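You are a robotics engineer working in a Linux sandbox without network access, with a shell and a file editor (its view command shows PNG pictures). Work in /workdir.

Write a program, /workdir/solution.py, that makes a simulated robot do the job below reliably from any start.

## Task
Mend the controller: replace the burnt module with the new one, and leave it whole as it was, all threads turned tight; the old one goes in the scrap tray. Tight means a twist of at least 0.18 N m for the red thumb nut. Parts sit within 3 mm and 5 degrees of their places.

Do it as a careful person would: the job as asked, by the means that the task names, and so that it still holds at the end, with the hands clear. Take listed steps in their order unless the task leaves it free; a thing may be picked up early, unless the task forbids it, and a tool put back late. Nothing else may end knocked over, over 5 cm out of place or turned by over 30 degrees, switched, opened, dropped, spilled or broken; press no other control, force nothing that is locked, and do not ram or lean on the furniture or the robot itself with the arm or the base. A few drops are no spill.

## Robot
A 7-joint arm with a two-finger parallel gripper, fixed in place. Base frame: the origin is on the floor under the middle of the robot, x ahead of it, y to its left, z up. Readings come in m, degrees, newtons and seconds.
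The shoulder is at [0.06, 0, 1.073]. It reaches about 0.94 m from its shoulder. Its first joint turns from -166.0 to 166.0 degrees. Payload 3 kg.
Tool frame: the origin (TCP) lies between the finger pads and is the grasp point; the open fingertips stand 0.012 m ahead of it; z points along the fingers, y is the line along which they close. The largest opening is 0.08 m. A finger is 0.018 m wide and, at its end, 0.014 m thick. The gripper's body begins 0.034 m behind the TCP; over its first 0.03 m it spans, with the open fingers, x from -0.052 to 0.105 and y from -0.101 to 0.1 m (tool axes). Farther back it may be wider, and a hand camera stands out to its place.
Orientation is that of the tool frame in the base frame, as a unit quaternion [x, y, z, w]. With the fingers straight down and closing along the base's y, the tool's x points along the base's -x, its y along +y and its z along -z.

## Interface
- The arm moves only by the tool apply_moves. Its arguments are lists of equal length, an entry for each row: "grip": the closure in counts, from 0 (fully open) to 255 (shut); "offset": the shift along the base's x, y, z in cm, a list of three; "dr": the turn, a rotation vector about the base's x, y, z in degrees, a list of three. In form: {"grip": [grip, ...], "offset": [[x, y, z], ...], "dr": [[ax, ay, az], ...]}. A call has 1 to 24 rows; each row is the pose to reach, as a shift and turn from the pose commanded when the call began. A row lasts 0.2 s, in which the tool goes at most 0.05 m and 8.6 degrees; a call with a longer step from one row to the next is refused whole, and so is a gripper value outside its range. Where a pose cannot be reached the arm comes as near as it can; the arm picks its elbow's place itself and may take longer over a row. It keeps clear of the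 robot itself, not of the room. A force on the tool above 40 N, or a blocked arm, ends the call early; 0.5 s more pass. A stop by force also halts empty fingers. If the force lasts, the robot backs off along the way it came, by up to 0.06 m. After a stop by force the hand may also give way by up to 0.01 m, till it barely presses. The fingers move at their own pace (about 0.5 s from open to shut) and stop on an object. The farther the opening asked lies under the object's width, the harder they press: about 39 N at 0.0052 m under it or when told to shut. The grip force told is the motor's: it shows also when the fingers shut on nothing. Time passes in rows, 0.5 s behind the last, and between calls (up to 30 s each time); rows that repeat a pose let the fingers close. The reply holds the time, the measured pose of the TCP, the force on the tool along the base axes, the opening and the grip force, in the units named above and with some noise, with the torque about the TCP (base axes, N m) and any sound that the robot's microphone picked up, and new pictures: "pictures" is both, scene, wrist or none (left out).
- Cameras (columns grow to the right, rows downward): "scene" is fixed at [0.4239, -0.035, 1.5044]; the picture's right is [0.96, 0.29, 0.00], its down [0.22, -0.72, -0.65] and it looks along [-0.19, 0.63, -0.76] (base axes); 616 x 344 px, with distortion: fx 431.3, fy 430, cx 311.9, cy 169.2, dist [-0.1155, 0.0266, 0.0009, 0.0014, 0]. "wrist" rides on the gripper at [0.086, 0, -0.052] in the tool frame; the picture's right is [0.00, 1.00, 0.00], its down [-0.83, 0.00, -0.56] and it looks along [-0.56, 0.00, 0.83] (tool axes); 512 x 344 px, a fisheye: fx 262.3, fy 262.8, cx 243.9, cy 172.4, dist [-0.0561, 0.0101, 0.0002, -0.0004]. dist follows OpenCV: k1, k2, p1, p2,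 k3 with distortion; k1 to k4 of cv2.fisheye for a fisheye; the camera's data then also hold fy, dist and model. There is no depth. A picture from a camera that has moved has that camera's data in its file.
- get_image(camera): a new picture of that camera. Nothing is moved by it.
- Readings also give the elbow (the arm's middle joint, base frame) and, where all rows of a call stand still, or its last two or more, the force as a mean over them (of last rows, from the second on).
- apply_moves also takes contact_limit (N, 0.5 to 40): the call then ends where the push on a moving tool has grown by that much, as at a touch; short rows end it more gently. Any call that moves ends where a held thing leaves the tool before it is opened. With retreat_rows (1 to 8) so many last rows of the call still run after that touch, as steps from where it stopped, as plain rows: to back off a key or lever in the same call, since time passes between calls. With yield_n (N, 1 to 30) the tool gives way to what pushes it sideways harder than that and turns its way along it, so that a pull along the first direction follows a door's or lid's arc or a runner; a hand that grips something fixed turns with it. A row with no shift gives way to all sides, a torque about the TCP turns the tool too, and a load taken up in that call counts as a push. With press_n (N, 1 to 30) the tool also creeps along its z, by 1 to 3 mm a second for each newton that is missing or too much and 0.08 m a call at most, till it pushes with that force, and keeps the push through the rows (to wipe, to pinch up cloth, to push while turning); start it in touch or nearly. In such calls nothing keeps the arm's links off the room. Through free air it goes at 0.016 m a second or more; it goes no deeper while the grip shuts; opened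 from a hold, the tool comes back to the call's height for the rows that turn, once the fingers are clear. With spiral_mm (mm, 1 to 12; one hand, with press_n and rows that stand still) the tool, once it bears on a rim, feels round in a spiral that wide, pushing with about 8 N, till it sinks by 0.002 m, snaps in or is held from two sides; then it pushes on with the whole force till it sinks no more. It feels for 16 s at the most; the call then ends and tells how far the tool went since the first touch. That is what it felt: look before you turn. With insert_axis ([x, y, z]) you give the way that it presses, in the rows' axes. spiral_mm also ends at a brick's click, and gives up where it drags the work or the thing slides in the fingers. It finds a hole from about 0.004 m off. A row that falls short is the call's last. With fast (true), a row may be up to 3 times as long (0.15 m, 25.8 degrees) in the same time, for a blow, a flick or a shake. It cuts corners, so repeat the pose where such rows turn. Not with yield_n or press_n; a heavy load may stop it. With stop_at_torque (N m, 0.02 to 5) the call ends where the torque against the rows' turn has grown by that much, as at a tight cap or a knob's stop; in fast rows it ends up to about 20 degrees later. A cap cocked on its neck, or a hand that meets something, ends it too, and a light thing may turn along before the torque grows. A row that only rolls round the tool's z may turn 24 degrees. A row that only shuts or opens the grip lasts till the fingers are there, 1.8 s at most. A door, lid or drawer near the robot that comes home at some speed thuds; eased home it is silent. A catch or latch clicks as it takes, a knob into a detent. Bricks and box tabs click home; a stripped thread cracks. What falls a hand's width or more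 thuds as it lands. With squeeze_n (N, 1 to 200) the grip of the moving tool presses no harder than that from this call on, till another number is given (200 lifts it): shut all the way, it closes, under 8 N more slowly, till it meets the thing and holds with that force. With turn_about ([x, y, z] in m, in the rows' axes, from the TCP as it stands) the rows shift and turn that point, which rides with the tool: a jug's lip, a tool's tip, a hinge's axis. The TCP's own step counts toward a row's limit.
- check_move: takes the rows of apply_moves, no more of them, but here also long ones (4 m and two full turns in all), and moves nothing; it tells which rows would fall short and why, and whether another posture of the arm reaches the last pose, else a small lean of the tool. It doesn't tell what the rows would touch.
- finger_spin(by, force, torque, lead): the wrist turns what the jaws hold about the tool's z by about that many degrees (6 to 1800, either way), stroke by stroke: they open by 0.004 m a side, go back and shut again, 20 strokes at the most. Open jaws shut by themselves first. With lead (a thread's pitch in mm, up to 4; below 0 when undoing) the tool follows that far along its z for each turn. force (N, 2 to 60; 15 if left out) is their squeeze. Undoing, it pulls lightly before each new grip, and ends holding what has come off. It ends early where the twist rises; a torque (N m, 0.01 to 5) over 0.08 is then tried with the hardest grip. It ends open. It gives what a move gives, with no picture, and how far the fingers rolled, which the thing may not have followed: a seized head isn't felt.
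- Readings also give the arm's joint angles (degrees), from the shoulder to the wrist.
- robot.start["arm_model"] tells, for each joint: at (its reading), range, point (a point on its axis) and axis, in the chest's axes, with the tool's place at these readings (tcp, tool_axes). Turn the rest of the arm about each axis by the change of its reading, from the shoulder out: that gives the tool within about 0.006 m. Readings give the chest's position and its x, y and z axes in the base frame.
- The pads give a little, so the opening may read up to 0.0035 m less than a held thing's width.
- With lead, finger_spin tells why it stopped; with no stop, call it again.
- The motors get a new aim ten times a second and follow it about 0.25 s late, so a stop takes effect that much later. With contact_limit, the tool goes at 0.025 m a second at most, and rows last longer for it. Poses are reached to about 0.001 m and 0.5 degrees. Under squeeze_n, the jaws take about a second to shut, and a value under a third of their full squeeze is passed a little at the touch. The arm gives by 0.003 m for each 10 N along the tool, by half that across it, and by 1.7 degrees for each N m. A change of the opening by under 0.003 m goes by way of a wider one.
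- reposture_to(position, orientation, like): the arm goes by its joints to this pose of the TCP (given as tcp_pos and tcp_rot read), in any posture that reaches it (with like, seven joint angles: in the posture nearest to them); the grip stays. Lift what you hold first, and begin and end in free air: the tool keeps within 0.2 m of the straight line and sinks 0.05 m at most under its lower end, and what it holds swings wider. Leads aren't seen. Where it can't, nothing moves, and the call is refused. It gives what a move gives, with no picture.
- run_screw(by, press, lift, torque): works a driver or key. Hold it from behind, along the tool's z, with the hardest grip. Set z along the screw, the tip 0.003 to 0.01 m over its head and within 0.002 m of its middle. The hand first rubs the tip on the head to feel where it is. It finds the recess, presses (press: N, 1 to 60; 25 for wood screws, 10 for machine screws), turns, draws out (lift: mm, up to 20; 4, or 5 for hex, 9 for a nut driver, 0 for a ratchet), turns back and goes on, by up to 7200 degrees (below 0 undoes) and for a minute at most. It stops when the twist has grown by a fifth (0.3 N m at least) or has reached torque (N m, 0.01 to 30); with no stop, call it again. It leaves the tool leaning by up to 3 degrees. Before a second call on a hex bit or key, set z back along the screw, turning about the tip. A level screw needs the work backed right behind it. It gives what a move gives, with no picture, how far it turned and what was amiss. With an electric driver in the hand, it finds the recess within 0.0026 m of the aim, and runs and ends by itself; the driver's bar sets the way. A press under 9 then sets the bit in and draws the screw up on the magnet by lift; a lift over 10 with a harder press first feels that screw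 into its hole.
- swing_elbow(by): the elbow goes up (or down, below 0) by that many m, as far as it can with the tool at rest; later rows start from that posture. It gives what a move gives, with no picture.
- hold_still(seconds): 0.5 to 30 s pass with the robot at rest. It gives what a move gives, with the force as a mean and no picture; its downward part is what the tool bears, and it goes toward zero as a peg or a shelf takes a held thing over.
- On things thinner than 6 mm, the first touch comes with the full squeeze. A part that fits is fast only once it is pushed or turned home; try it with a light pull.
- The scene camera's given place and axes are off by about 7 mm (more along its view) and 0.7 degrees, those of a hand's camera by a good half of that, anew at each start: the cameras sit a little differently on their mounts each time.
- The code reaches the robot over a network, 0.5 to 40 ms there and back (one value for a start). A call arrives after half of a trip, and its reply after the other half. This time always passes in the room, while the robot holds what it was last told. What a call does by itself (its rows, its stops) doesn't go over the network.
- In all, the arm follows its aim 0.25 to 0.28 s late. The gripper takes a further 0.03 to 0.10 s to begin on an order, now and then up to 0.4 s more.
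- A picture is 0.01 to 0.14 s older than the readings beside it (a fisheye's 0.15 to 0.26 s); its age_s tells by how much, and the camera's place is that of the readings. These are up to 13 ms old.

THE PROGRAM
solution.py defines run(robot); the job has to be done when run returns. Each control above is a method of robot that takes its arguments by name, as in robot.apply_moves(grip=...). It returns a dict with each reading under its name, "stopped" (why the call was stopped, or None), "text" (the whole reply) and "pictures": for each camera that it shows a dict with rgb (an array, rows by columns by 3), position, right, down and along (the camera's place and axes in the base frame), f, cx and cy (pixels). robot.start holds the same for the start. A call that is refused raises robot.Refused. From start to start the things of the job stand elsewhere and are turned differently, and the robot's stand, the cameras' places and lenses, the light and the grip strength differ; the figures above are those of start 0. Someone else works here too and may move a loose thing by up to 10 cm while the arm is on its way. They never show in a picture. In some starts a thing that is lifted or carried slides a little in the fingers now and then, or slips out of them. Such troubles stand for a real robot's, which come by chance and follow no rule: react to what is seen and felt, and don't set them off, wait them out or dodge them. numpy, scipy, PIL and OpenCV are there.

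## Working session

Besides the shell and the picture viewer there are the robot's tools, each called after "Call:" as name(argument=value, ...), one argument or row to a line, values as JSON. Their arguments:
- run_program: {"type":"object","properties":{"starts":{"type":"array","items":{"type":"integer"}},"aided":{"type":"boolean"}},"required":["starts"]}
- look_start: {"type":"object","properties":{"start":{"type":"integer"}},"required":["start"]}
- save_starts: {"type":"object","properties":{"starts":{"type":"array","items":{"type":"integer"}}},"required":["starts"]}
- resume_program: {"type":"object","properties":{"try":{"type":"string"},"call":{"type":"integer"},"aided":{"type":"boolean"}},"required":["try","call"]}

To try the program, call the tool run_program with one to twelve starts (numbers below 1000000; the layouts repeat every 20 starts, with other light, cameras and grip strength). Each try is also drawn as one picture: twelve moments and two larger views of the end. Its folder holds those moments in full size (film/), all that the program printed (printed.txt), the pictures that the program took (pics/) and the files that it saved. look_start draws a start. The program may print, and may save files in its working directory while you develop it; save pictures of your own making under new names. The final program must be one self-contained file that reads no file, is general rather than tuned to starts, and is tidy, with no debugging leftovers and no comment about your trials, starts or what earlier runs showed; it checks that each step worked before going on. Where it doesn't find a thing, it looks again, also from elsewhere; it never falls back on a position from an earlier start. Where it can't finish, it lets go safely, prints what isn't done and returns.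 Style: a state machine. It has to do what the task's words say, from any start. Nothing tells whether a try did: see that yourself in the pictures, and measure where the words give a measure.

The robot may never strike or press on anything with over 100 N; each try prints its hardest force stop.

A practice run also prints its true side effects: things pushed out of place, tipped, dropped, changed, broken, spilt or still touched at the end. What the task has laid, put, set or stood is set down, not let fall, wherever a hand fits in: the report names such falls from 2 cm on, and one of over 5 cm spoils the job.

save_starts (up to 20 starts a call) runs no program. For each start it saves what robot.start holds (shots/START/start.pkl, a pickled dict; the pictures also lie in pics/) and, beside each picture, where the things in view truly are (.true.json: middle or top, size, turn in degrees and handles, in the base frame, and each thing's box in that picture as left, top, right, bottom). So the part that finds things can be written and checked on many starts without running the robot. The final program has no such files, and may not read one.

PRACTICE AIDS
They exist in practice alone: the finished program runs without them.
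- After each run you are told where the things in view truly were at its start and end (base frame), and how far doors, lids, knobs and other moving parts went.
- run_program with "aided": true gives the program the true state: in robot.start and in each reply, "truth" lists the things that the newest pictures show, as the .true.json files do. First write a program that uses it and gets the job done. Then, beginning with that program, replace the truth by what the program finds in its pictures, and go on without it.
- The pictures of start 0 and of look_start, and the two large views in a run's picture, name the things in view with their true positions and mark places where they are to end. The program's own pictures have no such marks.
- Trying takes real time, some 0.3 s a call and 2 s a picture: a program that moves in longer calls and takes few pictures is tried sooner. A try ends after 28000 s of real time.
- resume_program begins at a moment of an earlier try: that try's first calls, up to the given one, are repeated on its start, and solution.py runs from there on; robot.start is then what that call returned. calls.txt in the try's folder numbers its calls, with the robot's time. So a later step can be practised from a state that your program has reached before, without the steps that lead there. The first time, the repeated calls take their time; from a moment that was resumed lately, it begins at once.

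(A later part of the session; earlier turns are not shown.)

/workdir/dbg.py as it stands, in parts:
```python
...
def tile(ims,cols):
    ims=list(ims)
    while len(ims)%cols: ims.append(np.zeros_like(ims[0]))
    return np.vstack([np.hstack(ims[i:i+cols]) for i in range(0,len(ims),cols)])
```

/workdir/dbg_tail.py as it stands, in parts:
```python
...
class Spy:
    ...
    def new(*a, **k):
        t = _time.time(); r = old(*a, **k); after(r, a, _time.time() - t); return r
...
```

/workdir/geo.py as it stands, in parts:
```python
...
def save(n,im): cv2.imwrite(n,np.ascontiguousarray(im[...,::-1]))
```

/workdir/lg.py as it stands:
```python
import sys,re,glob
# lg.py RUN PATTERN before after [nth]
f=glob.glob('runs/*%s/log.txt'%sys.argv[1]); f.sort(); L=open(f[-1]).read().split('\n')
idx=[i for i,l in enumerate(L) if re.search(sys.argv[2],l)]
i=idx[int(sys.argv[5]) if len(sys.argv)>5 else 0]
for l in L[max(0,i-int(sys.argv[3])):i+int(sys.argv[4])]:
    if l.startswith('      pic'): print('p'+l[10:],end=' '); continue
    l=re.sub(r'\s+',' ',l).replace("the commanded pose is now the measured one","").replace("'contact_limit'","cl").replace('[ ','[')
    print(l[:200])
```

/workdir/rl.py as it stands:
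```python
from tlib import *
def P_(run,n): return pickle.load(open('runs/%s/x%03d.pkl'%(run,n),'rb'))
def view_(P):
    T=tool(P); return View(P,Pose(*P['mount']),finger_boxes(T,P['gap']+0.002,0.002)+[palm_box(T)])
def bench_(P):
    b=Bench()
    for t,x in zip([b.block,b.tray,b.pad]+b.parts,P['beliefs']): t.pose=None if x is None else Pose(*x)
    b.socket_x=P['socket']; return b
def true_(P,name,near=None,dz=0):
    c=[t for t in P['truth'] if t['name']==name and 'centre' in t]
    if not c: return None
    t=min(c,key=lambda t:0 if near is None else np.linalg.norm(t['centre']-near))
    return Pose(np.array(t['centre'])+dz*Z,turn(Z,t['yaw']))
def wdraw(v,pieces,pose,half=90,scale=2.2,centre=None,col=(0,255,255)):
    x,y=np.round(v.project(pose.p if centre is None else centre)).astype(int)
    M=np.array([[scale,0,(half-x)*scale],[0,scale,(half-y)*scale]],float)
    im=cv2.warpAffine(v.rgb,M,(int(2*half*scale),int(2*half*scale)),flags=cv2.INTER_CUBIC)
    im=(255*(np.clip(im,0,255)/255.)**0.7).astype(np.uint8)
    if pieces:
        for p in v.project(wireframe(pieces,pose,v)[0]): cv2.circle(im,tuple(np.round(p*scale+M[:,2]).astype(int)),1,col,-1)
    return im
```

Call:
run_program(
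  starts=[7100,7110,7113,7203,7204,7212,7215,7216,7217,7218,7219,8209],
  aided=true,
)

```text
start 7100: the program ran to its end; ended at 1556 s after 583 calls; force stops 0; side effects: none; picture: runs/020_start7100/film.png
truly, at the start (base frame, m): power module middle [0.392, 0.562, 0.799], turned -45.0 degrees; new module middle [0.276, 0.613, 0.754], turned 85.0 degrees; power module middle [0.463, 0.491, 0.799], turned -45.0 degrees; clamp bar middle [0.428, 0.527, 0.81], turned -45.0 degrees; red thumb nut middle [0.359, 0.596, 0.822], turned -45.0 degrees; red thumb nut middle [0.497, 0.457, 0.822], turned -45.0 degrees; burnt module middle [0.428, 0.527, 0.799], turned -45.0 degrees; scrap tray top [0.41, 0.353, 0.744], turned -65.0 degrees; pink foam pad middle [0.219, 0.559, 0.746], turned -42.0 degrees; scrap tray middle [0.41, 0.353, 0.752], turned -65.0 degrees; heater controller block middle [0.428, 0.527, 0.782], turned -45.0 degrees; orange lead middle [0.092, 0.715, 0.743]
truly, at the end (base frame, m): power module middle [0.388, 0.563, 0.799], turned -45.0 degrees; new module middle [0.423, 0.527, 0.799], turned -44.0 degrees; power module middle [0.459, 0.493, 0.799], turned -44.0 degrees; clamp bar middle [0.424, 0.527, 0.81], turned -44.0 degrees; red thumb nut middle [0.353, 0.596, 0.822], turned 118.0 degrees; red thumb nut middle [0.493, 0.459, 0.822], turned -85.0 degrees; burnt module middle [0.412, 0.352, 0.758], turned -50.0 degrees; scrap tray top [0.41, 0.353, 0.744], turned -65.0 degrees; heater controller block middle [0.423, 0.528, 0.782], turned -44.0 degrees; scrap tray middle [0.41, 0.353, 0.752], turned -65.0 degrees; pink foam pad middle [0.219, 0.559, 0.746], turned -42.0 degrees; leaflet middle [0.502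, 0.71, 0.873], turned -43.0 degrees; orange plug middle [0.184, 0.772, 0.746], turned -45.0 degrees; orange lead middle [0.092, 0.715, 0.743]
Could not fit the new module this time: the new module slipped out of the fingers.
Could not fit the new module this time: the new module slipped out of the fingers.
Could not fit the new module this time: the new module slipped out of the fingers.
Could not fit the new module this time: the new module is caught.
Done: the new module is in, both nuts are tight and the burnt module is in the tray.

start 7110: the program ran to its end; ended at 1486 s after 512 calls; force stops 0; side effects: none; picture: runs/020_start7110/film.png
truly, at the start (base frame, m): power module middle [0.357, 0.598, 0.799], turned -45.0 degrees; new module middle [0.191, 0.697, 0.754], turned 106.0 degrees; power module middle [0.428, 0.527, 0.799], turned -45.0 degrees; clamp bar middle [0.392, 0.562, 0.81], turned -45.0 degrees; red thumb nut middle [0.323, 0.631, 0.822], turned -45.0 degrees; red thumb nut middle [0.462, 0.493, 0.822], turned -45.0 degrees; burnt module middle [0.392, 0.562, 0.799], turned -45.0 degrees; scrap tray top [0.405, 0.377, 0.744], turned -37.0 degrees; heater controller block middle [0.392, 0.562, 0.782], turned -45.0 degrees; scrap tray middle [0.405, 0.377, 0.752], turned -37.0 degrees; pink foam pad middle [0.184, 0.594, 0.746], turned -42.0 degrees
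truly, at the end (base frame, m): power module middle [0.357, 0.597, 0.799], turned -45.0 degrees; new module middle [0.392, 0.562, 0.799], turned -45.0 degrees; power module middle [0.427, 0.527, 0.799], turned -45.0 degrees; clamp bar middle [0.391, 0.563, 0.81], turned -45.0 degrees; red thumb nut middle [0.323, 0.632, 0.822], turned 80.0 degrees; red thumb nut middle [0.461, 0.493, 0.822], turned 94.0 degrees; burnt module middle [0.407, 0.378, 0.758], turned -52.0 degrees; scrap tray top [0.406, 0.377, 0.744], turned -37.0 degrees; heater controller block middle [0.392, 0.562, 0.782], turned -45.0 degrees; scrap tray middle [0.406, 0.377, 0.752], turned -37.0 degrees; pink foam pad middle [0.184, 0.594, 0.746], turned -42.0 degrees; leaflet middle [0.564, 0.773, 0.873], turned -54.0 degrees; orange plug middle [0.148, 0.808, 0.746], turned -45.0 degrees; orange lead middle [0.057, 0.75, 0.743]
Could not fit the new module this time: the new module slipped out of the fingers.
Could not fit the new module this time: the new module slipped out of the fingers.
Could not fit the new module this time: the new module is no longer where it was.
Could not fit the new module this time: the new module slipped out of the fingers.
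Done: the new module is in, both nuts are tight and the burnt module is in the tray.

start 7113: the program ran to its end; ended at 1491 s after 552 calls; force stops 0; side effects: none; picture: runs/020_start7113/film.png
truly, at the start (base frame, m): power module middle [0.575, 0.07, 0.799], turned -90.0 degrees; new module middle [0.465, 0.265, 0.754], turned 114.0 degrees; power module middle [0.575, -0.03, 0.799], turned -90.0 degrees; clamp bar middle [0.575, 0.02, 0.81], turned -90.0 degrees; red thumb nut middle [0.575, 0.118, 0.822], turned -90.0 degrees; red thumb nut middle [0.575, -0.078, 0.822], turned -90.0 degrees; burnt module middle [0.575, 0.02, 0.799], turned -90.0 degrees; scrap tray top [0.437, -0.02, 0.744], turned -81.0 degrees; pink foam pad middle [0.45, 0.19, 0.746], turned -87.0 degrees; orange plug middle [0.576, 0.366, 0.746], turned -90.0 degrees; heater controller block middle [0.575, 0.02, 0.782], turned -90.0 degrees; orange lead middle [0.471, 0.39, 0.743]; orange plug middle [0.576, 0.414, 0.746], turned -90.0 degrees; scrap tray middle [0.437, -0.02, 0.752], turned -81.0 degrees; black plug middle [0.572, 0.464, 0.746], turned -90.0 degrees; black lead middle [0.467, 0.488, 0.743]
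truly, at the end (base frame, m): power module middle [0.573, 0.071, 0.799], turned -90.0 degrees; new module middle [0.572, 0.021, 0.799], turned -90.0 degrees; power module middle [0.573, -0.029, 0.799], turned -90.0 degrees; clamp bar middle [0.573, 0.021, 0.81], turned -90.0 degrees; red thumb nut middle [0.572, 0.119, 0.822], turned 52.0 degrees; red thumb nut middle [0.573, -0.077, 0.822], turned 54.0 degrees; burnt module middle [0.438, -0.02, 0.758], turned -95.0 degrees; scrap tray top [0.437, -0.02, 0.744], turned -81.0 degrees; heater controller block middle [0.573, 0.021, 0.782], turned -90.0 degrees; scrap tray middle [0.437, -0.02, 0.752], turned -81.0 degrees; pink foam pad middle [0.45, 0.19, 0.746], turned -87.0 degrees; leaflet middle [0.823, 0.03, 0.873], turned -89.0 degrees; orange plug middle [0.576, 0.366, 0.746], turned -90.0 degrees; orange lead middle [0.471, 0.39, 0.743]
Could not fit the new module this time: the new module slipped out of the fingers.
Could not fit the new module this time: the new module slipped out of the fingers.
Could not fit the new module this time: the new module slipped out of the fingers.
Done: the new module is in, both nuts are tight and the burnt module is in the tray.

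start 7203: the program ran to its end; ended at 1357 s after 425 calls; force stops 0; side effects: none; picture: runs/020_start7203/film.png
truly, at the start (base frame, m): power module middle [0.392, 0.491, 0.799], turned -45.0 degrees; new module middle [0.178, 0.545, 0.76], turned 13.0 degrees; power module middle [0.463, 0.421, 0.799], turned -45.0 degrees; clamp bar middle [0.428, 0.456, 0.81], turned -45.0 degrees; red thumb nut middle [0.359, 0.525, 0.822], turned -45.0 degrees; red thumb nut middle [0.497, 0.387, 0.822], turned -45.0 degrees; burnt module middle [0.428, 0.456, 0.799], turned -45.0 degrees; scrap tray top [0.552, 0.291, 0.744], turned 122.0 degrees; heater controller block middle [0.428, 0.456, 0.782], turned -45.0 degrees; scrap tray middle [0.552, 0.291, 0.752], turned 122.0 degrees; pink foam pad middle [0.213, 0.496, 0.746], turned -74.0 degrees; leaflet middle [0.613, 0.651, 0.873], turned -38.0 degrees
truly, at the end (base frame, m): power module middle [0.393, 0.49, 0.799], turned -45.0 degrees; new module middle [0.428, 0.454, 0.799], turned -44.0 degrees; power module middle [0.463, 0.419, 0.799], turned -45.0 degrees; clamp bar middle [0.428, 0.455, 0.81], turned -45.0 degrees; red thumb nut middle [0.359, 0.524, 0.822], turned 106.0 degrees; red thumb nut middle [0.498, 0.385, 0.822], turned 87.0 degrees; burnt module middle [0.555, 0.285, 0.758], turned -88.0 degrees; scrap tray top [0.552, 0.291, 0.744], turned 122.0 degrees; heater controller block middle [0.428, 0.455, 0.782], turned -45.0 degrees; pink foam pad middle [0.213, 0.496, 0.746], turned -74.0 degrees; scrap tray middle [0.552, 0.291, 0.752], turned 122.0 degrees; leaflet middle [0.613, 0.651, 0.873], turned -38.0 degrees; orange plug middle [0.184, 0.701, 0.746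], turned -45.0 degrees; orange lead middle [0.092, 0.644, 0.743]
Could not fit the new module this time: the new module slipped out of the fingers.
Could not fit the new module this time: the new module slipped out of the fingers.
Done: the new module is in, both nuts are tight and the burnt module is in the tray.

start 7204: the program ran to its end; ended at 1279 s after 386 calls; force stops 0; side effects: none; picture: runs/020_start7204/film.png
truly, at the start (base frame, m): power module middle [0.43, 0.625, 0.799], turned 0.0 degrees; new module middle [0.341, 0.514, 0.766], turned -176.0 degrees; power module middle [0.53, 0.625, 0.799], turned 0.0 degrees; clamp bar middle [0.48, 0.625, 0.81], turned 0.0 degrees; red thumb nut middle [0.382, 0.625, 0.822], turned 0.0 degrees; red thumb nut middle [0.578, 0.625, 0.822], turned 0.0 degrees; burnt module middle [0.48, 0.625, 0.799], turned 0.0 degrees; scrap tray top [0.543, 0.484, 0.744], turned -115.0 degrees; pink foam pad middle [0.31, 0.528, 0.746], turned 5.0 degrees; orange lead middle [0.11, 0.521, 0.743]; orange plug middle [0.134, 0.626, 0.746], turned 0.0 degrees; orange plug middle [0.086, 0.626, 0.746], turned 0.0 degrees; black lead middle [0.012, 0.517, 0.743]; black plug middle [0.036, 0.622, 0.746], turned 0.0 degrees
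truly, at the end (base frame, m): power module middle [0.429, 0.62, 0.799], turned -3.0 degrees; new module middle [0.478, 0.617, 0.799], turned -3.0 degrees; power module middle [0.529, 0.615, 0.799], turned -3.0 degrees; clamp bar middle [0.479, 0.617, 0.81], turned -3.0 degrees; red thumb nut middle [0.381, 0.622, 0.822], turned 125.0 degrees; red thumb nut middle [0.576, 0.613, 0.822], turned -80.0 degrees; burnt module middle [0.541, 0.483, 0.758], turned 5.0 degrees; scrap tray top [0.543, 0.484, 0.744], turned -115.0 degrees; heater controller block middle [0.479, 0.618, 0.782], turned -3.0 degrees; scrap tray middle [0.543, 0.484, 0.752], turned -115.0 degrees; pink foam pad middle [0.31, 0.528, 0.746], turned 5.0 degrees; leaflet middle [0.458, 0.858, 0.873], turned -7.0 degrees; orange plug middle [0.134, 0.626, 0.746], turned 0.0 degrees; orange lead middle [0.11, 0.521, 0.743]
Done: the new module is in, both nuts are tight and the burnt module is in the tray.

start 7212: the program ran to its end; ended at 1047 s after 416 calls; force stops 0; side effects: none; picture: runs/020_start7212/film.png
truly, at the start (base frame, m): power module middle [0.675, 0.35, 0.799], turned -45.0 degrees; new module middle [0.603, 0.466, 0.754], turned 178.0 degrees; power module middle [0.746, 0.279, 0.799], turned -45.0 degrees; clamp bar middle [0.711, 0.315, 0.81], turned -45.0 degrees; red thumb nut middle [0.641, 0.384, 0.822], turned -45.0 degrees; red thumb nut middle [0.78, 0.245, 0.822], turned -45.0 degrees; burnt module middle [0.711, 0.315, 0.799], turned -45.0 degrees; scrap tray top [0.578, 0.238, 0.744], turned -68.0 degrees; orange lead middle [0.375, 0.503, 0.743]; black lead middle [0.303, 0.569, 0.743]; pink foam pad middle [0.502, 0.346, 0.746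], turned -42.0 degrees; orange plug middle [0.467, 0.56, 0.746], turned -45.0 degrees; orange plug middle [0.433, 0.594, 0.746], turned -45.0 degrees; black plug middle [0.395, 0.626, 0.746], turned -45.0 degrees; black plug middle [0.361, 0.66, 0.746], turned -45.0 degrees; scrap tray middle [0.578, 0.238, 0.752], turned -68.0 degrees
truly, at the end (base frame, m): power module middle [0.675, 0.35, 0.799], turned -45.0 degrees; new module middle [0.649, 0.451, 0.754], turned -35.0 degrees; power module middle [0.745, 0.28, 0.799], turned -45.0 degrees; clamp bar middle [0.685, 0.291, 0.805], turned -45.0 degrees; red thumb nut middle [0.617, 0.36, 0.792], turned 121.0 degrees; red thumb nut middle [0.755, 0.222, 0.792], turned -33.0 degrees; burnt module middle [0.578, 0.237, 0.758], turned -38.0 degrees; scrap tray top [0.578, 0.238, 0.744], turned -68.0 degrees; pink foam pad middle [0.502, 0.346, 0.746], turned -42.0 degrees; scrap tray middle [0.578, 0.238, 0.752], turned -68.0 degrees; heater controller block middle [0.71, 0.315, 0.782], turned -45.0 degrees; orange lead middle [0.375, 0.503, 0.743]; orange plug middle [0.467, 0.56, 0.746], turned -45.0 degrees; leaflet middle [0.789, 0.483, 0.873], turned -44.0 degrees; orange plug middle [0.433, 0.594, 0.746], turned -45.0 degrees
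Could not fit the new module this time: the new module slipped out of the fingers.
Could not fit the new module this time: the new module slipped out of the fingers.
Could not fit the new module this time: the new module slipped out of the fingers.
Could not fit the new module this time: there is no room to grip the new module.
Could not fit the new module this time: there is no room to grip the new module.
Could not fit the new module this time: there is no room to grip the new module.
Could not fit the new module this time: there is no room to grip the new module.
Could not fit the new module this time: there is no room to grip the new module.
Could not fit the new module this time: there is no room to grip the new module.
Could not fit the new module this time: there is no room to grip the new module.
Not done: the new module into its socket; the clamp bar back onto its studs; both thumb nuts tight.

start 7215: the program ran to its end; ended at 1603 s after 651 calls; force stops 0; side effects: none; picture: runs/020_start7215/film.png
truly, at the start (base frame, m): power module middle [0.357, 0.598, 0.799], turned -45.0 degrees; new module middle [0.308, 0.441, 0.754], turned 134.0 degrees; power module middle [0.428, 0.527, 0.799], turned -45.0 degrees; clamp bar middle [0.392, 0.562, 0.81], turned -45.0 degrees; red thumb nut middle [0.323, 0.631, 0.822], turned -45.0 degrees; red thumb nut middle [0.462, 0.493, 0.822], turned -45.0 degrees; burnt module middle [0.392, 0.562, 0.799], turned -45.0 degrees; scrap tray top [0.382, 0.397, 0.744], turned -40.0 degrees; scrap tray middle [0.382, 0.397, 0.752], turned -40.0 degrees; heater controller block middle [0.392, 0.562, 0.782], turned -45.0 degrees
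truly, at the end (base frame, m): power module middle [0.356, 0.597, 0.799], turned -46.0 degrees; new module middle [0.39, 0.561, 0.799], turned -46.0 degrees; power module middle [0.426, 0.525, 0.799], turned -46.0 degrees; clamp bar middle [0.391, 0.561, 0.81], turned -46.0 degrees; red thumb nut middle [0.322, 0.631, 0.822], turned 111.0 degrees; red thumb nut middle [0.459, 0.491, 0.822], turned 98.0 degrees; burnt module middle [0.382, 0.398, 0.758], turned -41.0 degrees; scrap tray top [0.382, 0.397, 0.744], turned -40.0 degrees; heater controller block middle [0.391, 0.561, 0.782], turned -46.0 degrees; scrap tray middle [0.382, 0.397, 0.752], turned -40.0 degrees; pink foam pad middle [0.184, 0.594, 0.746], turned -42.0 degrees; leaflet middle [0.546, 0.771, 0.873], turned -56.0 degrees; orange plug middle [0.148, 0.808, 0.746], turned -45.0 degrees; orange lead middle [0.057, 0.75, 0.743]
Could not put the burnt module in the scrap tray this time: the scrap tray is no longer where it was.
Could not fit the new module this time: the new module slipped out of the fingers.
Could not fit the new module this time: the new module slipped out of the fingers.
Could not fit the new module this time: the new module slipped out of the fingers.
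Could not fit the new module this time: the controller is no longer where it was.
Could not fit the new module this time: the controller is no longer where it was.
Could not fit the new module this time: the controller is no longer where it was.
Done: the new module is in, both nuts are tight and the burnt module is in the tray.

start 7216: the program ran to its end; ended at 1314 s after 465 calls; force stops 0; side effects: none; picture: runs/020_start7216/film.png
truly, at the start (base frame, m): power module middle [0.499, 0.598, 0.799], turned -45.0 degrees; new module middle [0.644, 0.452, 0.754], turned -12.0 degrees; power module middle [0.569, 0.527, 0.799], turned -45.0 degrees; clamp bar middle [0.534, 0.562, 0.81], turned -45.0 degrees; red thumb nut middle [0.465, 0.631, 0.822], turned -45.0 degrees; red thumb nut middle [0.603, 0.493, 0.822], turned -45.0 degrees; burnt module middle [0.534, 0.562, 0.799], turned -45.0 degrees; scrap tray top [0.44, 0.465, 0.744], turned -132.0 degrees; scrap tray middle [0.44, 0.465, 0.752], turned -132.0 degrees
truly, at the end (base frame, m): power module middle [0.498, 0.598, 0.799], turned -45.0 degrees; new module middle [0.533, 0.562, 0.799], turned -45.0 degrees; power module middle [0.568, 0.527, 0.799], turned -45.0 degrees; clamp bar middle [0.534, 0.562, 0.81], turned -45.0 degrees; red thumb nut middle [0.464, 0.632, 0.822], turned 70.0 degrees; red thumb nut middle [0.602, 0.493, 0.822], turned 87.0 degrees; burnt module middle [0.445, 0.463, 0.758], turned -42.0 degrees; scrap tray top [0.44, 0.465, 0.744], turned -132.0 degrees; heater controller block middle [0.533, 0.562, 0.782], turned -45.0 degrees; scrap tray middle [0.44, 0.465, 0.752], turned -132.0 degrees; pink foam pad middle [0.325, 0.594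, 0.746], turned -42.0 degrees; leaflet middle [0.707, 0.728, 0.873], turned -53.0 degrees; orange plug middle [0.29, 0.808, 0.746], turned -45.0 degrees; orange lead middle [0.198, 0.75, 0.743]
Could not fit the new module this time: the new module slipped out of the fingers.
Could not fit the new module this time: the new module slipped out of the fingers.
Done: the new module is in, both nuts are tight and the burnt module is in the tray.

start 7217: the program ran to its end; ended at 1363 s after 501 calls; force stops 0; side effects: none; picture: runs/020_start7217/film.png
truly, at the start (base frame, m): power module middle [0.322, 0.633, 0.799], turned -45.0 degrees; new module middle [0.337, 0.742, 0.754], turned -150.0 degrees; power module middle [0.392, 0.562, 0.799], turned -45.0 degrees; clamp bar middle [0.357, 0.598, 0.81], turned -45.0 degrees; red thumb nut middle [0.288, 0.667, 0.822], turned -45.0 degrees; red thumb nut middle [0.426, 0.528, 0.822], turned -45.0 degrees; burnt module middle [0.357, 0.598, 0.799], turned -45.0 degrees; scrap tray top [0.274, 0.495, 0.744], turned 172.0 degrees; pink foam pad middle [0.148, 0.629, 0.746], turned -42.0 degrees; scrap tray middle [0.274, 0.495, 0.752], turned 172.0 degrees
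truly, at the end (base frame, m): power module middle [0.321, 0.632, 0.799], turned -45.0 degrees; new module middle [0.356, 0.597, 0.799], turned -44.0 degrees; power module middle [0.392, 0.561, 0.799], turned -45.0 degrees; clamp bar middle [0.356, 0.596, 0.81], turned -45.0 degrees; red thumb nut middle [0.287, 0.666, 0.822], turned 96.0 degrees; red thumb nut middle [0.426, 0.527, 0.822], turned 104.0 degrees; burnt module middle [0.273, 0.496, 0.758], turned -38.0 degrees; scrap tray top [0.274, 0.495, 0.744], turned 172.0 degrees; heater controller block middle [0.356, 0.597, 0.782], turned -45.0 degrees; scrap tray middle [0.274, 0.495, 0.752], turned 172.0 degrees; pink foam pad middle [0.148, 0.629, 0.746], turned -42.0 degrees; leaflet middle [0.525, 0.803, 0.873], turned -40.0 degrees; orange plug middle [0.113, 0.843, 0.746], turned -45.0 degrees; orange lead middle [0.022, 0.785, 0.743]
Could not fit the new module this time: the new module slipped out of the fingers.
Could not fit the new module this time: the new module slipped out of the fingers.
Could not fit the new module this time: the new module slipped out of the fingers.
Done: the new module is in, both nuts are tight and the burnt module is in the tray.

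start 7218: the program ran to its end; ended at 1611 s after 710 calls; force stops 1, the hardest at 46 N; side effects: switch sink was pushed out of place; picture: runs/020_start7218/film.png
truly, at the start (base frame, m): power module middle [0.463, 0.491, 0.799], turned -45.0 degrees; new module middle [0.346, 0.549, 0.754], turned -152.0 degrees; power module middle [0.534, 0.421, 0.799], turned -45.0 degrees; clamp bar middle [0.499, 0.456, 0.81], turned -45.0 degrees; red thumb nut middle [0.429, 0.525, 0.822], turned -45.0 degrees; red thumb nut middle [0.568, 0.387, 0.822], turned -45.0 degrees; burnt module middle [0.499, 0.456, 0.799], turned -45.0 degrees; scrap tray top [0.416, 0.331, 0.744], turned 133.0 degrees; pink foam pad middle [0.29, 0.488, 0.746], turned -42.0 degrees; scrap tray middle [0.416, 0.331, 0.752], turned 133.0 degrees; heater controller block middle [0.499, 0.456, 0.782], turned -45.0 degrees; leaflet middle [0.628, 0.642, 0.873], turned -49.0 degrees; orange plug middle [0.255, 0.701, 0.746], turned -45.0 degrees; orange lead middle [0.163, 0.644, 0.743]; orange plug middle [0.221, 0.735, 0.746], turned -45.0 degrees
truly, at the end (base frame, m): power module middle [0.541, 0.222, 0.799], turned 34.0 degrees; new module middle [0.511, 0.187, 0.798], turned 128.0 degrees; power module middle [0.623, 0.278, 0.799], turned 34.0 degrees; clamp bar middle [0.605, 0.218, 0.805], turned 40.0 degrees; red thumb nut middle [0.528, 0.159, 0.792], turned -149.0 degrees; red thumb nut middle [0.679, 0.28, 0.792], turned 52.0 degrees; burnt module middle [0.418, 0.332, 0.758], turned -47.0 degrees; scrap tray top [0.416, 0.331, 0.744], turned 133.0 degrees; heater controller block middle [0.582, 0.25, 0.782], turned 34.0 degrees; scrap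 tray middle [0.416, 0.331, 0.752], turned 133.0 degrees
Could not fit the new module this time: the new module slipped out of the fingers.
Could not fit the new module this time: the new module slipped out of the fingers.
Could not fit the new module this time: the new module is caught.
Could not fit the new module this time: the new module is caught.
Could not fit the new module this time: the new module is caught.
Could not fit the new module this time: the new module is caught.
Could not fit the new module this time: the new module slipped out of the fingers.
Could not fit the new module this time: the new module slipped out of the fingers.
Could not fit the new module this time: the new module slipped out of the fingers.
Could not fit the new module this time: the arm stopped on its way: stopped in row 20: the force on the tool passed its limit at 46 N (the readings are from after the stop); the commanded pose is now the measured one.
Not done: the new module into its socket; the clamp bar back onto its studs; both thumb nuts tight.

start 7219: the program ran to its end; ended at 1219 s after 394 calls; force stops 0; side effects: none; picture: runs/020_start7219/film.png
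truly, at the start (base frame, m): power module middle [0.322, 0.633, 0.799], turned -45.0 degrees; new module middle [0.185, 0.699, 0.754], turned 36.0 degrees; power module middle [0.392, 0.562, 0.799], turned -45.0 degrees; clamp bar middle [0.357, 0.598, 0.81], turned -45.0 degrees; red thumb nut middle [0.288, 0.667, 0.822], turned -45.0 degrees; red thumb nut middle [0.426, 0.528, 0.822], turned -45.0 degrees; burnt module middle [0.357, 0.598, 0.799], turned -45.0 degrees; scrap tray top [0.367, 0.39, 0.744], turned -40.0 degrees; pink foam pad middle [0.148, 0.629, 0.746], turned -42.0 degrees; orange lead middle [0.022, 0.785, 0.743]
truly, at the end (base frame, m): power module middle [0.321, 0.632, 0.799], turned -45.0 degrees; new module middle [0.356, 0.597, 0.799], turned -45.0 degrees; power module middle [0.391, 0.561, 0.799], turned -45.0 degrees; clamp bar middle [0.356, 0.596, 0.81], turned -45.0 degrees; red thumb nut middle [0.287, 0.666, 0.822], turned 96.0 degrees; red thumb nut middle [0.425, 0.527, 0.822], turned 86.0 degrees; burnt module middle [0.371, 0.39, 0.758], turned -40.0 degrees; scrap tray top [0.367, 0.39, 0.744], turned -40.0 degrees; heater controller block middle [0.356, 0.597, 0.782], turned -45.0 degrees; scrap tray middle [0.367, 0.39, 0.752], turned -40.0 degrees; pink foam pad middle [0.148, 0.629, 0.746], turned -42.0 degrees; leaflet middle [0.512, 0.814, 0.873], turned -44.0 degrees; orange plug middle [0.113, 0.843, 0.746], turned -45.0 degrees; orange lead middle [0.022, 0.785, 0.743]
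Could not fit the new module this time: the new module slipped out of the fingers.
Could not fit the new module this time: the new module slipped out of the fingers.
Done: the new module is in, both nuts are tight and the burnt module is in the tray.

start 8209: the program ran to its end; ended at 1311 s after 438 calls; force stops 0; side effects: none; picture: runs/020_start8209/film.png
truly, at the start (base frame, m): power module middle [0.675, 0.42, 0.799], turned -90.0 degrees; new module middle [0.617, 0.57, 0.754], turned -148.0 degrees; power module middle [0.675, 0.32, 0.799], turned -90.0 degrees; clamp bar middle [0.675, 0.37, 0.81], turned -90.0 degrees; red thumb nut middle [0.675, 0.468, 0.822], turned -90.0 degrees; red thumb nut middle [0.675, 0.272, 0.822], turned -90.0 degrees; burnt module middle [0.675, 0.37, 0.799], turned -90.0 degrees; scrap tray top [0.531, 0.24, 0.744], turned -80.0 degrees; scrap tray middle [0.531, 0.24, 0.752], turned -80.0 degrees
truly, at the end (base frame, m): power module middle [0.674, 0.419, 0.799], turned -90.0 degrees; new module middle [0.674, 0.369, 0.799], turned -90.0 degrees; power module middle [0.673, 0.32, 0.799], turned -90.0 degrees; clamp bar middle [0.674, 0.37, 0.81], turned -90.0 degrees; red thumb nut middle [0.674, 0.468, 0.822], turned 24.0 degrees; red thumb nut middle [0.673, 0.272, 0.822], turned 37.0 degrees; burnt module middle [0.531, 0.239, 0.758], turned -95.0 degrees; scrap tray top [0.531, 0.24, 0.744], turned -80.0 degrees; heater controller block middle [0.674, 0.37, 0.782], turned -90.0 degrees; scrap tray middle [0.531, 0.24, 0.752], turned -80.0 degrees; leaflet middle [0.854, 0.398, 0.873], turned -88.0 degrees; pink foam pad middle [0.55, 0.54, 0.746], turned -87.0 degrees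; orange plug middle [0.676, 0.716, 0.746], turned -90.0 degrees; orange lead middle [0.57, 0.74, 0.743]
Could not fit the new module this time: the new module slipped out of the fingers.
Could not fit the new module this time: the new module slipped out of the fingers.
Done: the new module is in, both nuts are tight and the burnt module is in the tray.
```

```bash
cd /workdir; python lg.py 020_start7218 "^DROP" 0 700 1 | grep -v "^ apply.*{cl: 10}\|recognise" | sed 's/stopped in row [0-9]*: the force on the tool changed.*/TOUCH/' | awk '/STATE|grasp|inspect|release|hold|PRINT|DROP|TOUCH|cl: 12|cl: 15|in hand|refit/' | cut -c1-170 | head -90
```

```text
DROP new module [-75.8 -6.1 95.7]
PRINT Could not fit the new module this time: the new module slipped out of the fingers.
STATE t=1205 SURVEY_BENCH None
p190  refit 0.92 [230.3 100.3 0.2] [-0.4 0.4 0.1] 0.10
STATE t=1212 FIND_THING new module
p193  refit 0.95 [230.3 100.3 0.2] [0.3 -0.5 -0.1] 0.00
 inspect False new module at [-75.5 -16.1 49.5] yaw -31.3 tilt 92.5 ERR [7.5 -4.6 19.1] dyaw -12.4 true tilt 53
p199  refit 0.95 [230.3 100.3 0.2] [0.2 0. 0. ] 0.10
 inspect False new module at [-86.1 -12.2 25.4] yaw -87.1 tilt 108.8 ERR [-5.9 -2.3 -5.5] dyaw -68.1 true tilt 53
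 inspect False new module at [-90.8 -323. -29. ] yaw -135.3 tilt 91.2 ERR [-8.9 -311.4 -59.3] dyaw -116.4 true tilt 53
 inspect False new module at [-394.6 28.8 -46.1] yaw -6.4 tilt 95.2 ERR [-314.5 38.6 -76.6] dyaw 12.6 true tilt 53
p213  refit 0.94 [230.3 100.3 0.2] [-0.3 0.1 0. ] -0.05
 inspect True new module at [-83. -11.3 26.9] yaw 159.5 tilt 50.9 ERR [-0.8 0. -2. ] dyaw 178.4 true tilt 53
STATE t=1346 FIT_MODULE new module
p218  refit 0.95 [230.3 100.3 0.2] [0.1 -0. 0. ] 0.03
 inspect True new module at [-82.9 -11.4 27. ] yaw 159.4 tilt 50.1 ERR [-0.7 -0.2 -1.8] dyaw 178.3 true tilt 53
 grasp new module Site None 0.0s
p223  grasp new module Rest (array([-82.9, -7.9, 42.6]), 'yaw 44 lean 7 open 0.063 room 2.4', 'skew', -12) 1.3s
p224  refit 0.73 [25.3 35. 16.5] [-0.1 0.2 0. ] 0.25
p225  in hand 0.38 shift [-1.5 -1. -2. ] pitch -1.5 new module at [-81.7 -7.8 28.8] yaw 133.9 tilt 21.9 ERR [-3. -5.2 0.5] dyaw 146.8 true tilt 71
 apply t=1393 [-83.5 -7.7 66.2] yaw 43.9 lean 7.1 F [-0.4, -0.6, -0.9] gap 35.0/42 q7 -11 {cl: 12} 
p226  in hand 0.39 shift [0. -0.2 -0.3] pitch 0.0 new module at [-81.3 -8.1 50.5] yaw 134.0 tilt 21.9 ERR [-3.2 -4.7 1.2] dyaw 146.9 true tilt 72
 hold [1.4 0. 18.1] new module at [-81. -10.3 48.4] yaw 134.0 tilt 23.4 ERR [-2.9 -6.8 -0.9] dyaw 146.9 true tilt 72
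DROP new module [-82.7 -8.6 101.1]
PRINT Could not fit the new module this time: the new module slipped out of the fingers.
STATE t=1399 SURVEY_BENCH None
p229  refit 0.92 [230.3 100.3 0.2] [-0.2 0.1 0.1] 0.04
STATE t=1407 FIND_THING new module
p232  refit 0.95 [230.3 100.3 0.2] [0.3 -0.1 -0. ] -0.09
 inspect False new module at [-81. -12.7 30.3] yaw 155.7 tilt 46.4 ERR [1. -1.4 1.6] dyaw 171.6 true tilt 54
p238  refit 0.94 [230.3 100.3 0.2] [-0.1 -0.2 -0. ] -0.08
 inspect True new module at [-82.6 -12.2 26.9] yaw 161.4 tilt 51.3 ERR [-0.4 -0.9 -2. ] dyaw 177.2 true tilt 54
STATE t=1465 FIT_MODULE new module
p243  refit 0.88 [230.3 100.3 0.2] [-0.2 -0. 0. ] -0.03
 inspect True new module at [-82.6 -12. 26.8] yaw 162.2 tilt 51.8 ERR [-0.6 -0.7 -2. ] dyaw 177.9 true tilt 54
 grasp new module Site None 0.0s
p248  grasp new module Rest (array([-82. , -8.6, 41.8]), 'yaw 162 lean 3 open 0.047 room 1.1', 'skew', 0) 0.6s
p249  refit 0.67 [25.3 35. 16.5] [-0. 0.6 -0. ] -0.25
p250  in hand 0.43 shift [-1. 1.8 -2.8] pitch -0.0 new module at [-83.7 -12.6 29.6] yaw 162.5 tilt 50.8 ERR [-1.4 0.1 -0.2] dyaw 178.2 true tilt 58
 apply t=1515 [-81.9 -10.2 55.4] yaw 162.5 lean 3.2 F [0.0, 0.2, -0.5] gap 0.0/33 q7 -123 {cl: 12} stopped in row 6: the held thing left the tool; 
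PRINT Could not fit the new module this time: the new module slipped out of the fingers.
STATE t=1516 SURVEY_BENCH None
p253  refit 0.79 [230.3 100.3 0.2] [1.8 -1.3 0. ] 0.68
STATE t=1528 FIND_THING new module
p256  refit 0.69 [230.3 100.3 0.2] [0.9 -0.2 0.1] 0.06
 inspect True new module at [-87.5 -18.7 21.5] yaw 101.8 tilt 29.3 ERR [-1.1 -0. -1.7] dyaw 179.3 true tilt 31
STATE t=1550 FIT_MODULE new module
p261  refit 0.73 [230.3 100.3 0.2] [-0.1 0.2 0.1] 0.09
 inspect True new module at [-87.8 -18.5 21.5] yaw -77.6 tilt 31.7 ERR [-1.5 0.3 -1.6] dyaw -0.1 true tilt 31
 grasp new module Site None 0.0s
p266  grasp new module Rest (array([-87.7, -16.5, 37.4]), 'yaw -78 lean 3 open 0.049 room -0.8', 'skew', 0) 1.5s
p267  refit 0.69 [25.3 35. 16.5] [-0.3 -0.1 0. ] 0.07
 apply t=1586 [-88.5 -15.3 39.6] yaw -78.0 lean 3.0 F [0.8, -0.1, 0.1] gap 49.1/0 q7 105 {cl: 6} TOUCH
p268  in hand 0.40 shift [-2.7 -0.7 -2.5] pitch 1.0 new module at [-86. -14.7 24.2] yaw -77.5 tilt 13.6 ERR [0.6 3.1 -1.7] dyaw -0.9 true tilt 20
 apply t=1598 [-84.7 -18.1 52.5] yaw -77.7 lean 3.3 F [2.6, -1.3, -10.5] gap 32.2/43 q7 104 {cl: 12} 
p269  in hand 0.37 shift [0.3 1. 1. ] pitch -0.0 new module at [-82.8 -17.4 36.2] yaw -77.7 tilt 13.5 ERR [-0.2 3.5 -1.7] dyaw -1.1 true tilt 22
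 hold [1.4 -0. 17.9] new module at [-85.1 -18.2 34.5] yaw -77.7 tilt 12.5 ERR [-2.6 2.8 -3.4] dyaw -1.1 true tilt 22
PRINT Could not fit the new module this time: the arm stopped on its way: stopped in row 20: the force on the tool passed its limit at 46 N (the readings are from after t
PRINT Not done: the new module into its socket; the clamp bar back onto its studs; both thumb nuts tight.
```

```bash
cd /workdir; python lg.py 020_start7218 "t=1598" 0 30 0 | cut -c1-220; echo ....; grep "grasp new\|caught\|DROP\|inspect True new" runs/020_start7218/log.txt | sed 's/  */ /g' | cut -c1-150 | head -24; cat > z7.py <<'EOF'
from rl import *
import sys
run=sys.argv[1]; ims=[]
for n in map(int,sys.argv[2:]):
    P=P_(run,n); v=view_(P); b=bench_(P); t=true_(P,'new module') or b.new.pose
    ims.append(wdraw(v,None,t,half=95,scale=1.8))
save('v/a.png',tile(ims,4))
EOF
python z7.py 020_start7218 216 217 218 259 260 261 268 269
```

```text
 apply t=1598 [-84.7 -18.1 52.5] yaw -77.7 lean 3.3 F [2.6, -1.3, -10.5] gap 32.2/43 q7 104 {cl: 12} 
p269  in hand 0.37 shift [0.3 1. 1. ] pitch -0.0 new module at [-82.8 -17.4 36.2] yaw -77.7 tilt 13.5 ERR [-0.2 3.5 -1.7] dyaw -1.1 true tilt 22
 hold [1.4 -0. 17.9] new module at [-85.1 -18.2 34.5] yaw -77.7 tilt 12.5 ERR [-2.6 2.8 -3.4] dyaw -1.1 true tilt 22
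 apply t=1604 [181.5 -180.6 40.6] yaw 0.3 lean 16.1 F [1.1, -0.7, 0.6] gap 33.6/5 q7 6 stopped in row 20: the force on the tool passed its limit at 46 N (the readings are from after the stop); 
PRINT Could not fit the new module this time: the arm stopped on its way: stopped in row 20: the force on the tool passed its limit at 46 N (the readings are from after the stop); .
PRINT Not done: the new module into its socket; the clamp bar back onto its studs; both thumb nuts tight.
 apply t=1606 [170.8 -153.5 172.8] yaw 0.4 lean 4.0 F [0.3, 0.1, 1.0] gap 0.0/34 q7 -11 
 apply t=1607 [171. -153.6 172.8] yaw 0.4 lean 4.0 F [0.9, 0.9, 0.1] gap 19.8/0 q7 -11 
 apply t=1608 [170.9 -152.7 195.6] yaw 0.4 lean 4.0 F [-0.8, -1.1, 0.2] gap 19.8/0 q7 -14 
 apply t=1609 [170.7 -153.1 215.3] yaw 0.4 lean 4.0 F [-0.1, 0.1, -0.4] gap 19.8/0 q7 -18 
 apply t=1611 [170.2 -151.8 295.4] yaw 0.4 lean 4.0 F [-0.2, 0.9, -0.2] gap 19.8/0 q7 -32 

....
 inspect True new module at [-172.9 -42.1 -33.5] yaw 72.6 tilt 0.0 ERR [-0.3 0.6 -1.8] dyaw 179.5 true tilt 0
 inspect True new module at [-172.4 -40.2 -33.1] yaw -107.3 tilt 0.0 ERR [-0.2 0.7 -1.9] dyaw 0.1 true tilt 0
 grasp new module Site (array([-173.8, -39.8, -22.7]), 'yaw 73 lean 14 open 0.035 room 3.2', 'skew', 0) 0.4s
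DROP new module [-92.3 -21.9 107.9]
 inspect True new module at [-79.9 -3.9 23.7] yaw 176.5 tilt 98.5 ERR [-0.5 0.5 -0.7] dyaw 179.7 true tilt 99
 inspect True new module at [-79.5 -3.9 23.6] yaw -3.6 tilt 98.4 ERR [-0.3 0.5 -0.8] dyaw -0.4 true tilt 99
 grasp new module Site None 0.0s
 grasp new module Rest (array([-78.9, 3.7, 43. ]), 'yaw -4 lean 38 open 0.047 room -0.1', 'skew', 0) 2.4s
 inspect True new module at [-80.4 -6.4 23.7] yaw 171.2 tilt 98.0 ERR [-1.1 -0.5 -0.6] dyaw -179.7 true tilt 98
 inspect True new module at [-80.4 -6.4 23.6] yaw -8.3 tilt 98.1 ERR [-1.2 -0.5 -0.8] dyaw 0.9 true tilt 98
 grasp new module Site None 0.0s
 grasp new module Rest (array([-79.1, 1.5, 42.9]), 'yaw -8 lean 42 open 0.046 room -0.4', 'skew', 0) 4.5s
PRINT Could not fit the new module this time: the new module is caught.
 inspect True new module at [-80. -7.6 23.4] yaw 174.8 tilt 97.9 ERR [-0.8 -0.3 -1. ] dyaw -179.7 true tilt 98
 inspect True new module at [-80.1 -7.5 23.5] yaw -5.4 tilt 98.0 ERR [-0.5 -0.2 -1. ] dyaw 0.3 true tilt 98
 grasp new module Site None 0.0s
 grasp new module Rest (array([-79.3, -0.6, 42.8]), 'yaw 175 lean 30 open 0.046 room -0.5', 'skew', 0) 2.1s
PRINT Could not fit the new module this time: the new module is caught.
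 inspect True new module at [-81. -8.6 23.7] yaw -9.1 tilt 98.9 ERR [-0.8 0. -0.8] dyaw 0.6 true tilt 97
 inspect True new module at [-80.5 -8.2 23.4] yaw -10.2 tilt 97.4 ERR [-0.6 0.1 -1.1] dyaw -0.5 true tilt 97
 grasp new module Site None 0.0s
 grasp new module Rest (array([-79.5, -3.6, 40.8]), 'yaw -10 lean 7 open 0.047 room -0.2', 'skew', 0) 0.9s
PRINT Could not fit the new module this time: the new module is caught.
 inspect True new module at [-81. -9.7 24. ] yaw 168.8 tilt 100.2 ERR [-0.9 -0.7 -0.6] dyaw -177.3 true tilt 97
```

View /workdir/v/a.png

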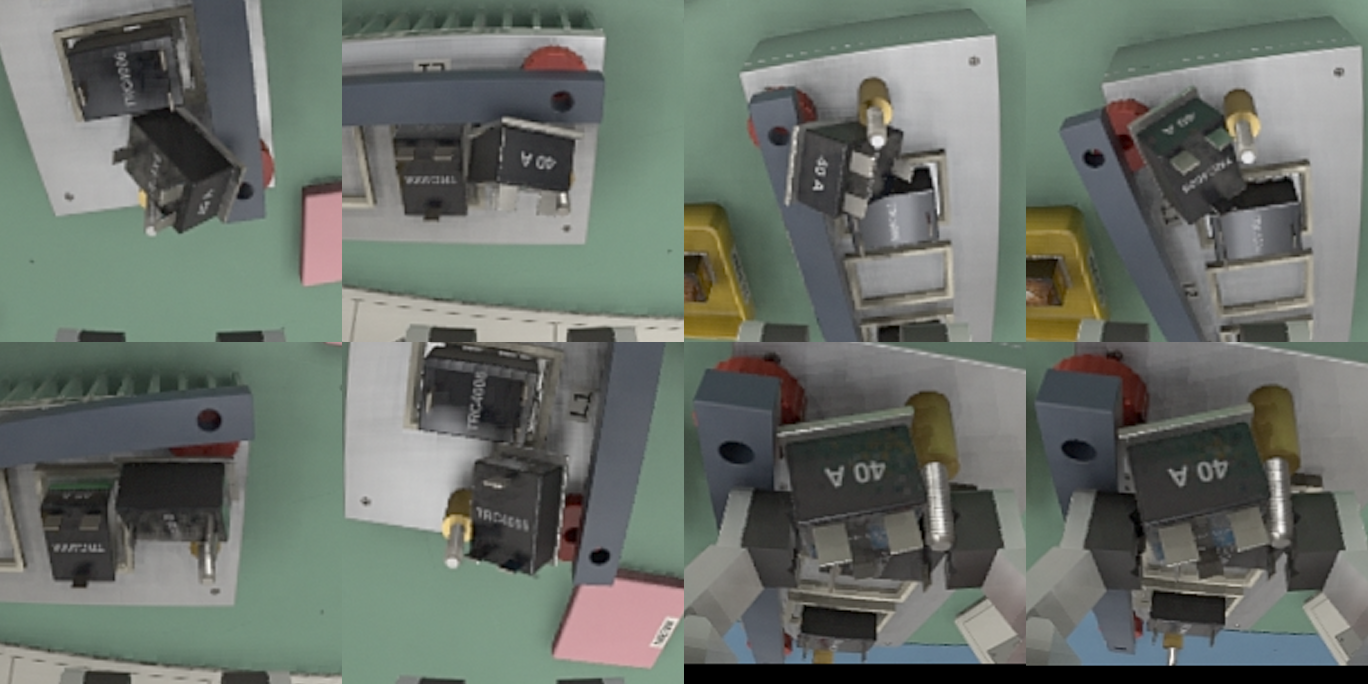

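```bash
cd /workdir; echo "forces after lift:"; grep -h "contact_limit': 12" runs/018*/log.txt runs/020*/log.txt | grep -o "F \[.*\] gap [0-9.]*" | tr -d '[],' | awk '{g=int($6/3)*3; n[g]++; s[g]+=$4; if($4<m[g])m[g]=$4} END{for(g in n) print "gap",g,n[g],s[g]/n[g],m[g]}' | sort -k2 -n; python lg.py 020_start7212 "no room" 16 1 0 | cut -c1-170; echo; python lg.py 020_start7215 "tray is no longer" 6 1 0 | cut -c1-170; for k in 0 1 2; do python lg.py 020_start7215 "controller is no longer" 5 1 $k | cut -c1-170; done
```

```text
forces after lift:
gap 0 9 0.144444 -0.7
gap 15 46 -2.71957 -3.8
gap 21 2 -0.4 -1.2
gap 24 152 -0.244737 -1.5
gap 30 6 -7 -10.5
gap 33 16 -1 -9.0
 apply t=797 [-139. 53.2 113.1] yaw -0.1 lean 0.3 F [0.3, -1.0, 0.0] gap 20.1/0 q7 4 
 apply t=799 [-138.6 52.5 58. ] yaw 0.3 lean 0.4 F [1.0, -0.3, 0.9] gap 20.1/0 q7 4 
p109  apply t=802 [-139.6 52.8 119.3] yaw -79.7 lean 0.3 F [0.3, -0.4, -0.4] gap 20.1/0 q7 78 
p110  recognise 1.10 new module at [-139.9 53.6 -32.7] yaw 10.3 tilt 0.0 ERR [-1.2 0.1 -0.6] dyaw 0.4 true tilt 0 (3 views, 0.3s)
 inspect True new module at [-139.9 53.6 -32.7] yaw 10.3 tilt 0.0 ERR [-1.2 0.1 -0.6] dyaw 0.4 true tilt 0
 tabs 0.56
 grasp new module Site None 0.5s
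 apply t=806 [169.9 -153.9 177.1] yaw 0.1 lean 4.3 F [-0.5, 0.1, 0.2] gap 20.1/0 q7 -28 
p111  apply t=809 [-1.3 -52. 175.3] yaw -0.1 lean 4.3 F [-0.3, 0.7, 0.3] gap 20.1/0 q7 -10 
p112  apply t=811 [-170.1 -152.6 177.2] yaw 0.1 lean 4.3 F [-0.4, -0.4, -0.4] gap 20.1/0 q7 -2 
p113  grasp new module Rest None 3.8s
PRINT Could not fit the new module this time: there is no room to grip the new module.

 hold [-0.4 -0. 8.7] burnt module at [1. 0.2 36.6] yaw -0.4 tilt 0.1 ERR [-0. 0.2 -1.3] dyaw -1.1 true tilt 0
 apply t=563 [114. -122.9 8.2] yaw 4.7 lean 0.0 F [0.2, -0.4, 0.1] gap 25.2/35 q7 11 
p53  in hand 0.56 shift [0. 0. 0.2] pitch -0.5 burnt module at [114. -123. 0.8] yaw 4.7 tilt 0.4 ERR [0.5 -0.8 -0.1] dyaw -1.0 true tilt 0
 hold [-0.4 -0. 8.7] burnt module at [114. -122.5 -0.5] yaw 4.7 tilt 0.1 ERR [0.5 -0.3 -1.4] dyaw -1.0 true tilt 0
 refit 0.25 [98. 83. 25.5] [-0.1 1.2 0. ] 0.39
PRINT Could not put the burnt module in the scrap tray this time: the scrap tray is no longer where it was.
 hold [2.9 -0. 12.4] new module at [-39. -161.1 2. ] yaw 30.0 tilt 56.9 ERR [0.7 0. 0.2] dyaw -179.8 true tilt 56
 refit 0.57 [230.3 100.3 0.2] [1. 0.8 0.1] 0.00
 apply t=850 [-43.5 -161.5 -9.1] yaw -59.8 lean 30.0 F [0.1, 1.1, -0.3] gap 35.3/35 q7 105 {cl: 8} 
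p125  refit 0.12 [230.3 100.3 0.2] [-0. -0. 0.] 0.02
PRINT Could not fit the new module this time: the controller is no longer where it was.
 hold [2.6 0. 14.9] new module at [-39.9 -160.1 1.3] yaw 30.2 tilt 55.0 ERR [0.8 -0. -0.5] dyaw -180.0 true tilt 55
 refit 0.91 [230.3 100.3 0.2] [0.5 0.4 0. ] -0.09
 apply t=877 [-44.7 -163.1 -6.6] yaw -59.7 lean 29.8 F [-0.3, 1.0, -0.5] gap 35.2/34 q7 102 {cl: 8} 
p134  refit 0.00 [230.3 100.3 0.2] [-0. -0. 0.] 0.00
PRINT Could not fit the new module this time: the controller is no longer where it was.
 hold [2.6 0. 14.9] new module at [-39.6 -160.5 2.2] yaw 30.2 tilt 55.3 ERR [0.6 -0.2 -0.6] dyaw -179.5 true tilt 55
 refit 0.80 [230.3 100.3 0.2] [1.3 1.1 0.1] -0.22
 apply t=901 [-44.1 -162.5 -6.4] yaw -59.7 lean 29.6 F [0.3, 0.8, -1.1] gap 35.2/34 q7 102 {cl: 8} 
p141  refit 0.00 [230.3 100.3 0.2] [-0. -0. 0.] 0.00
PRINT Could not fit the new module this time: the controller is no longer where it was.
```

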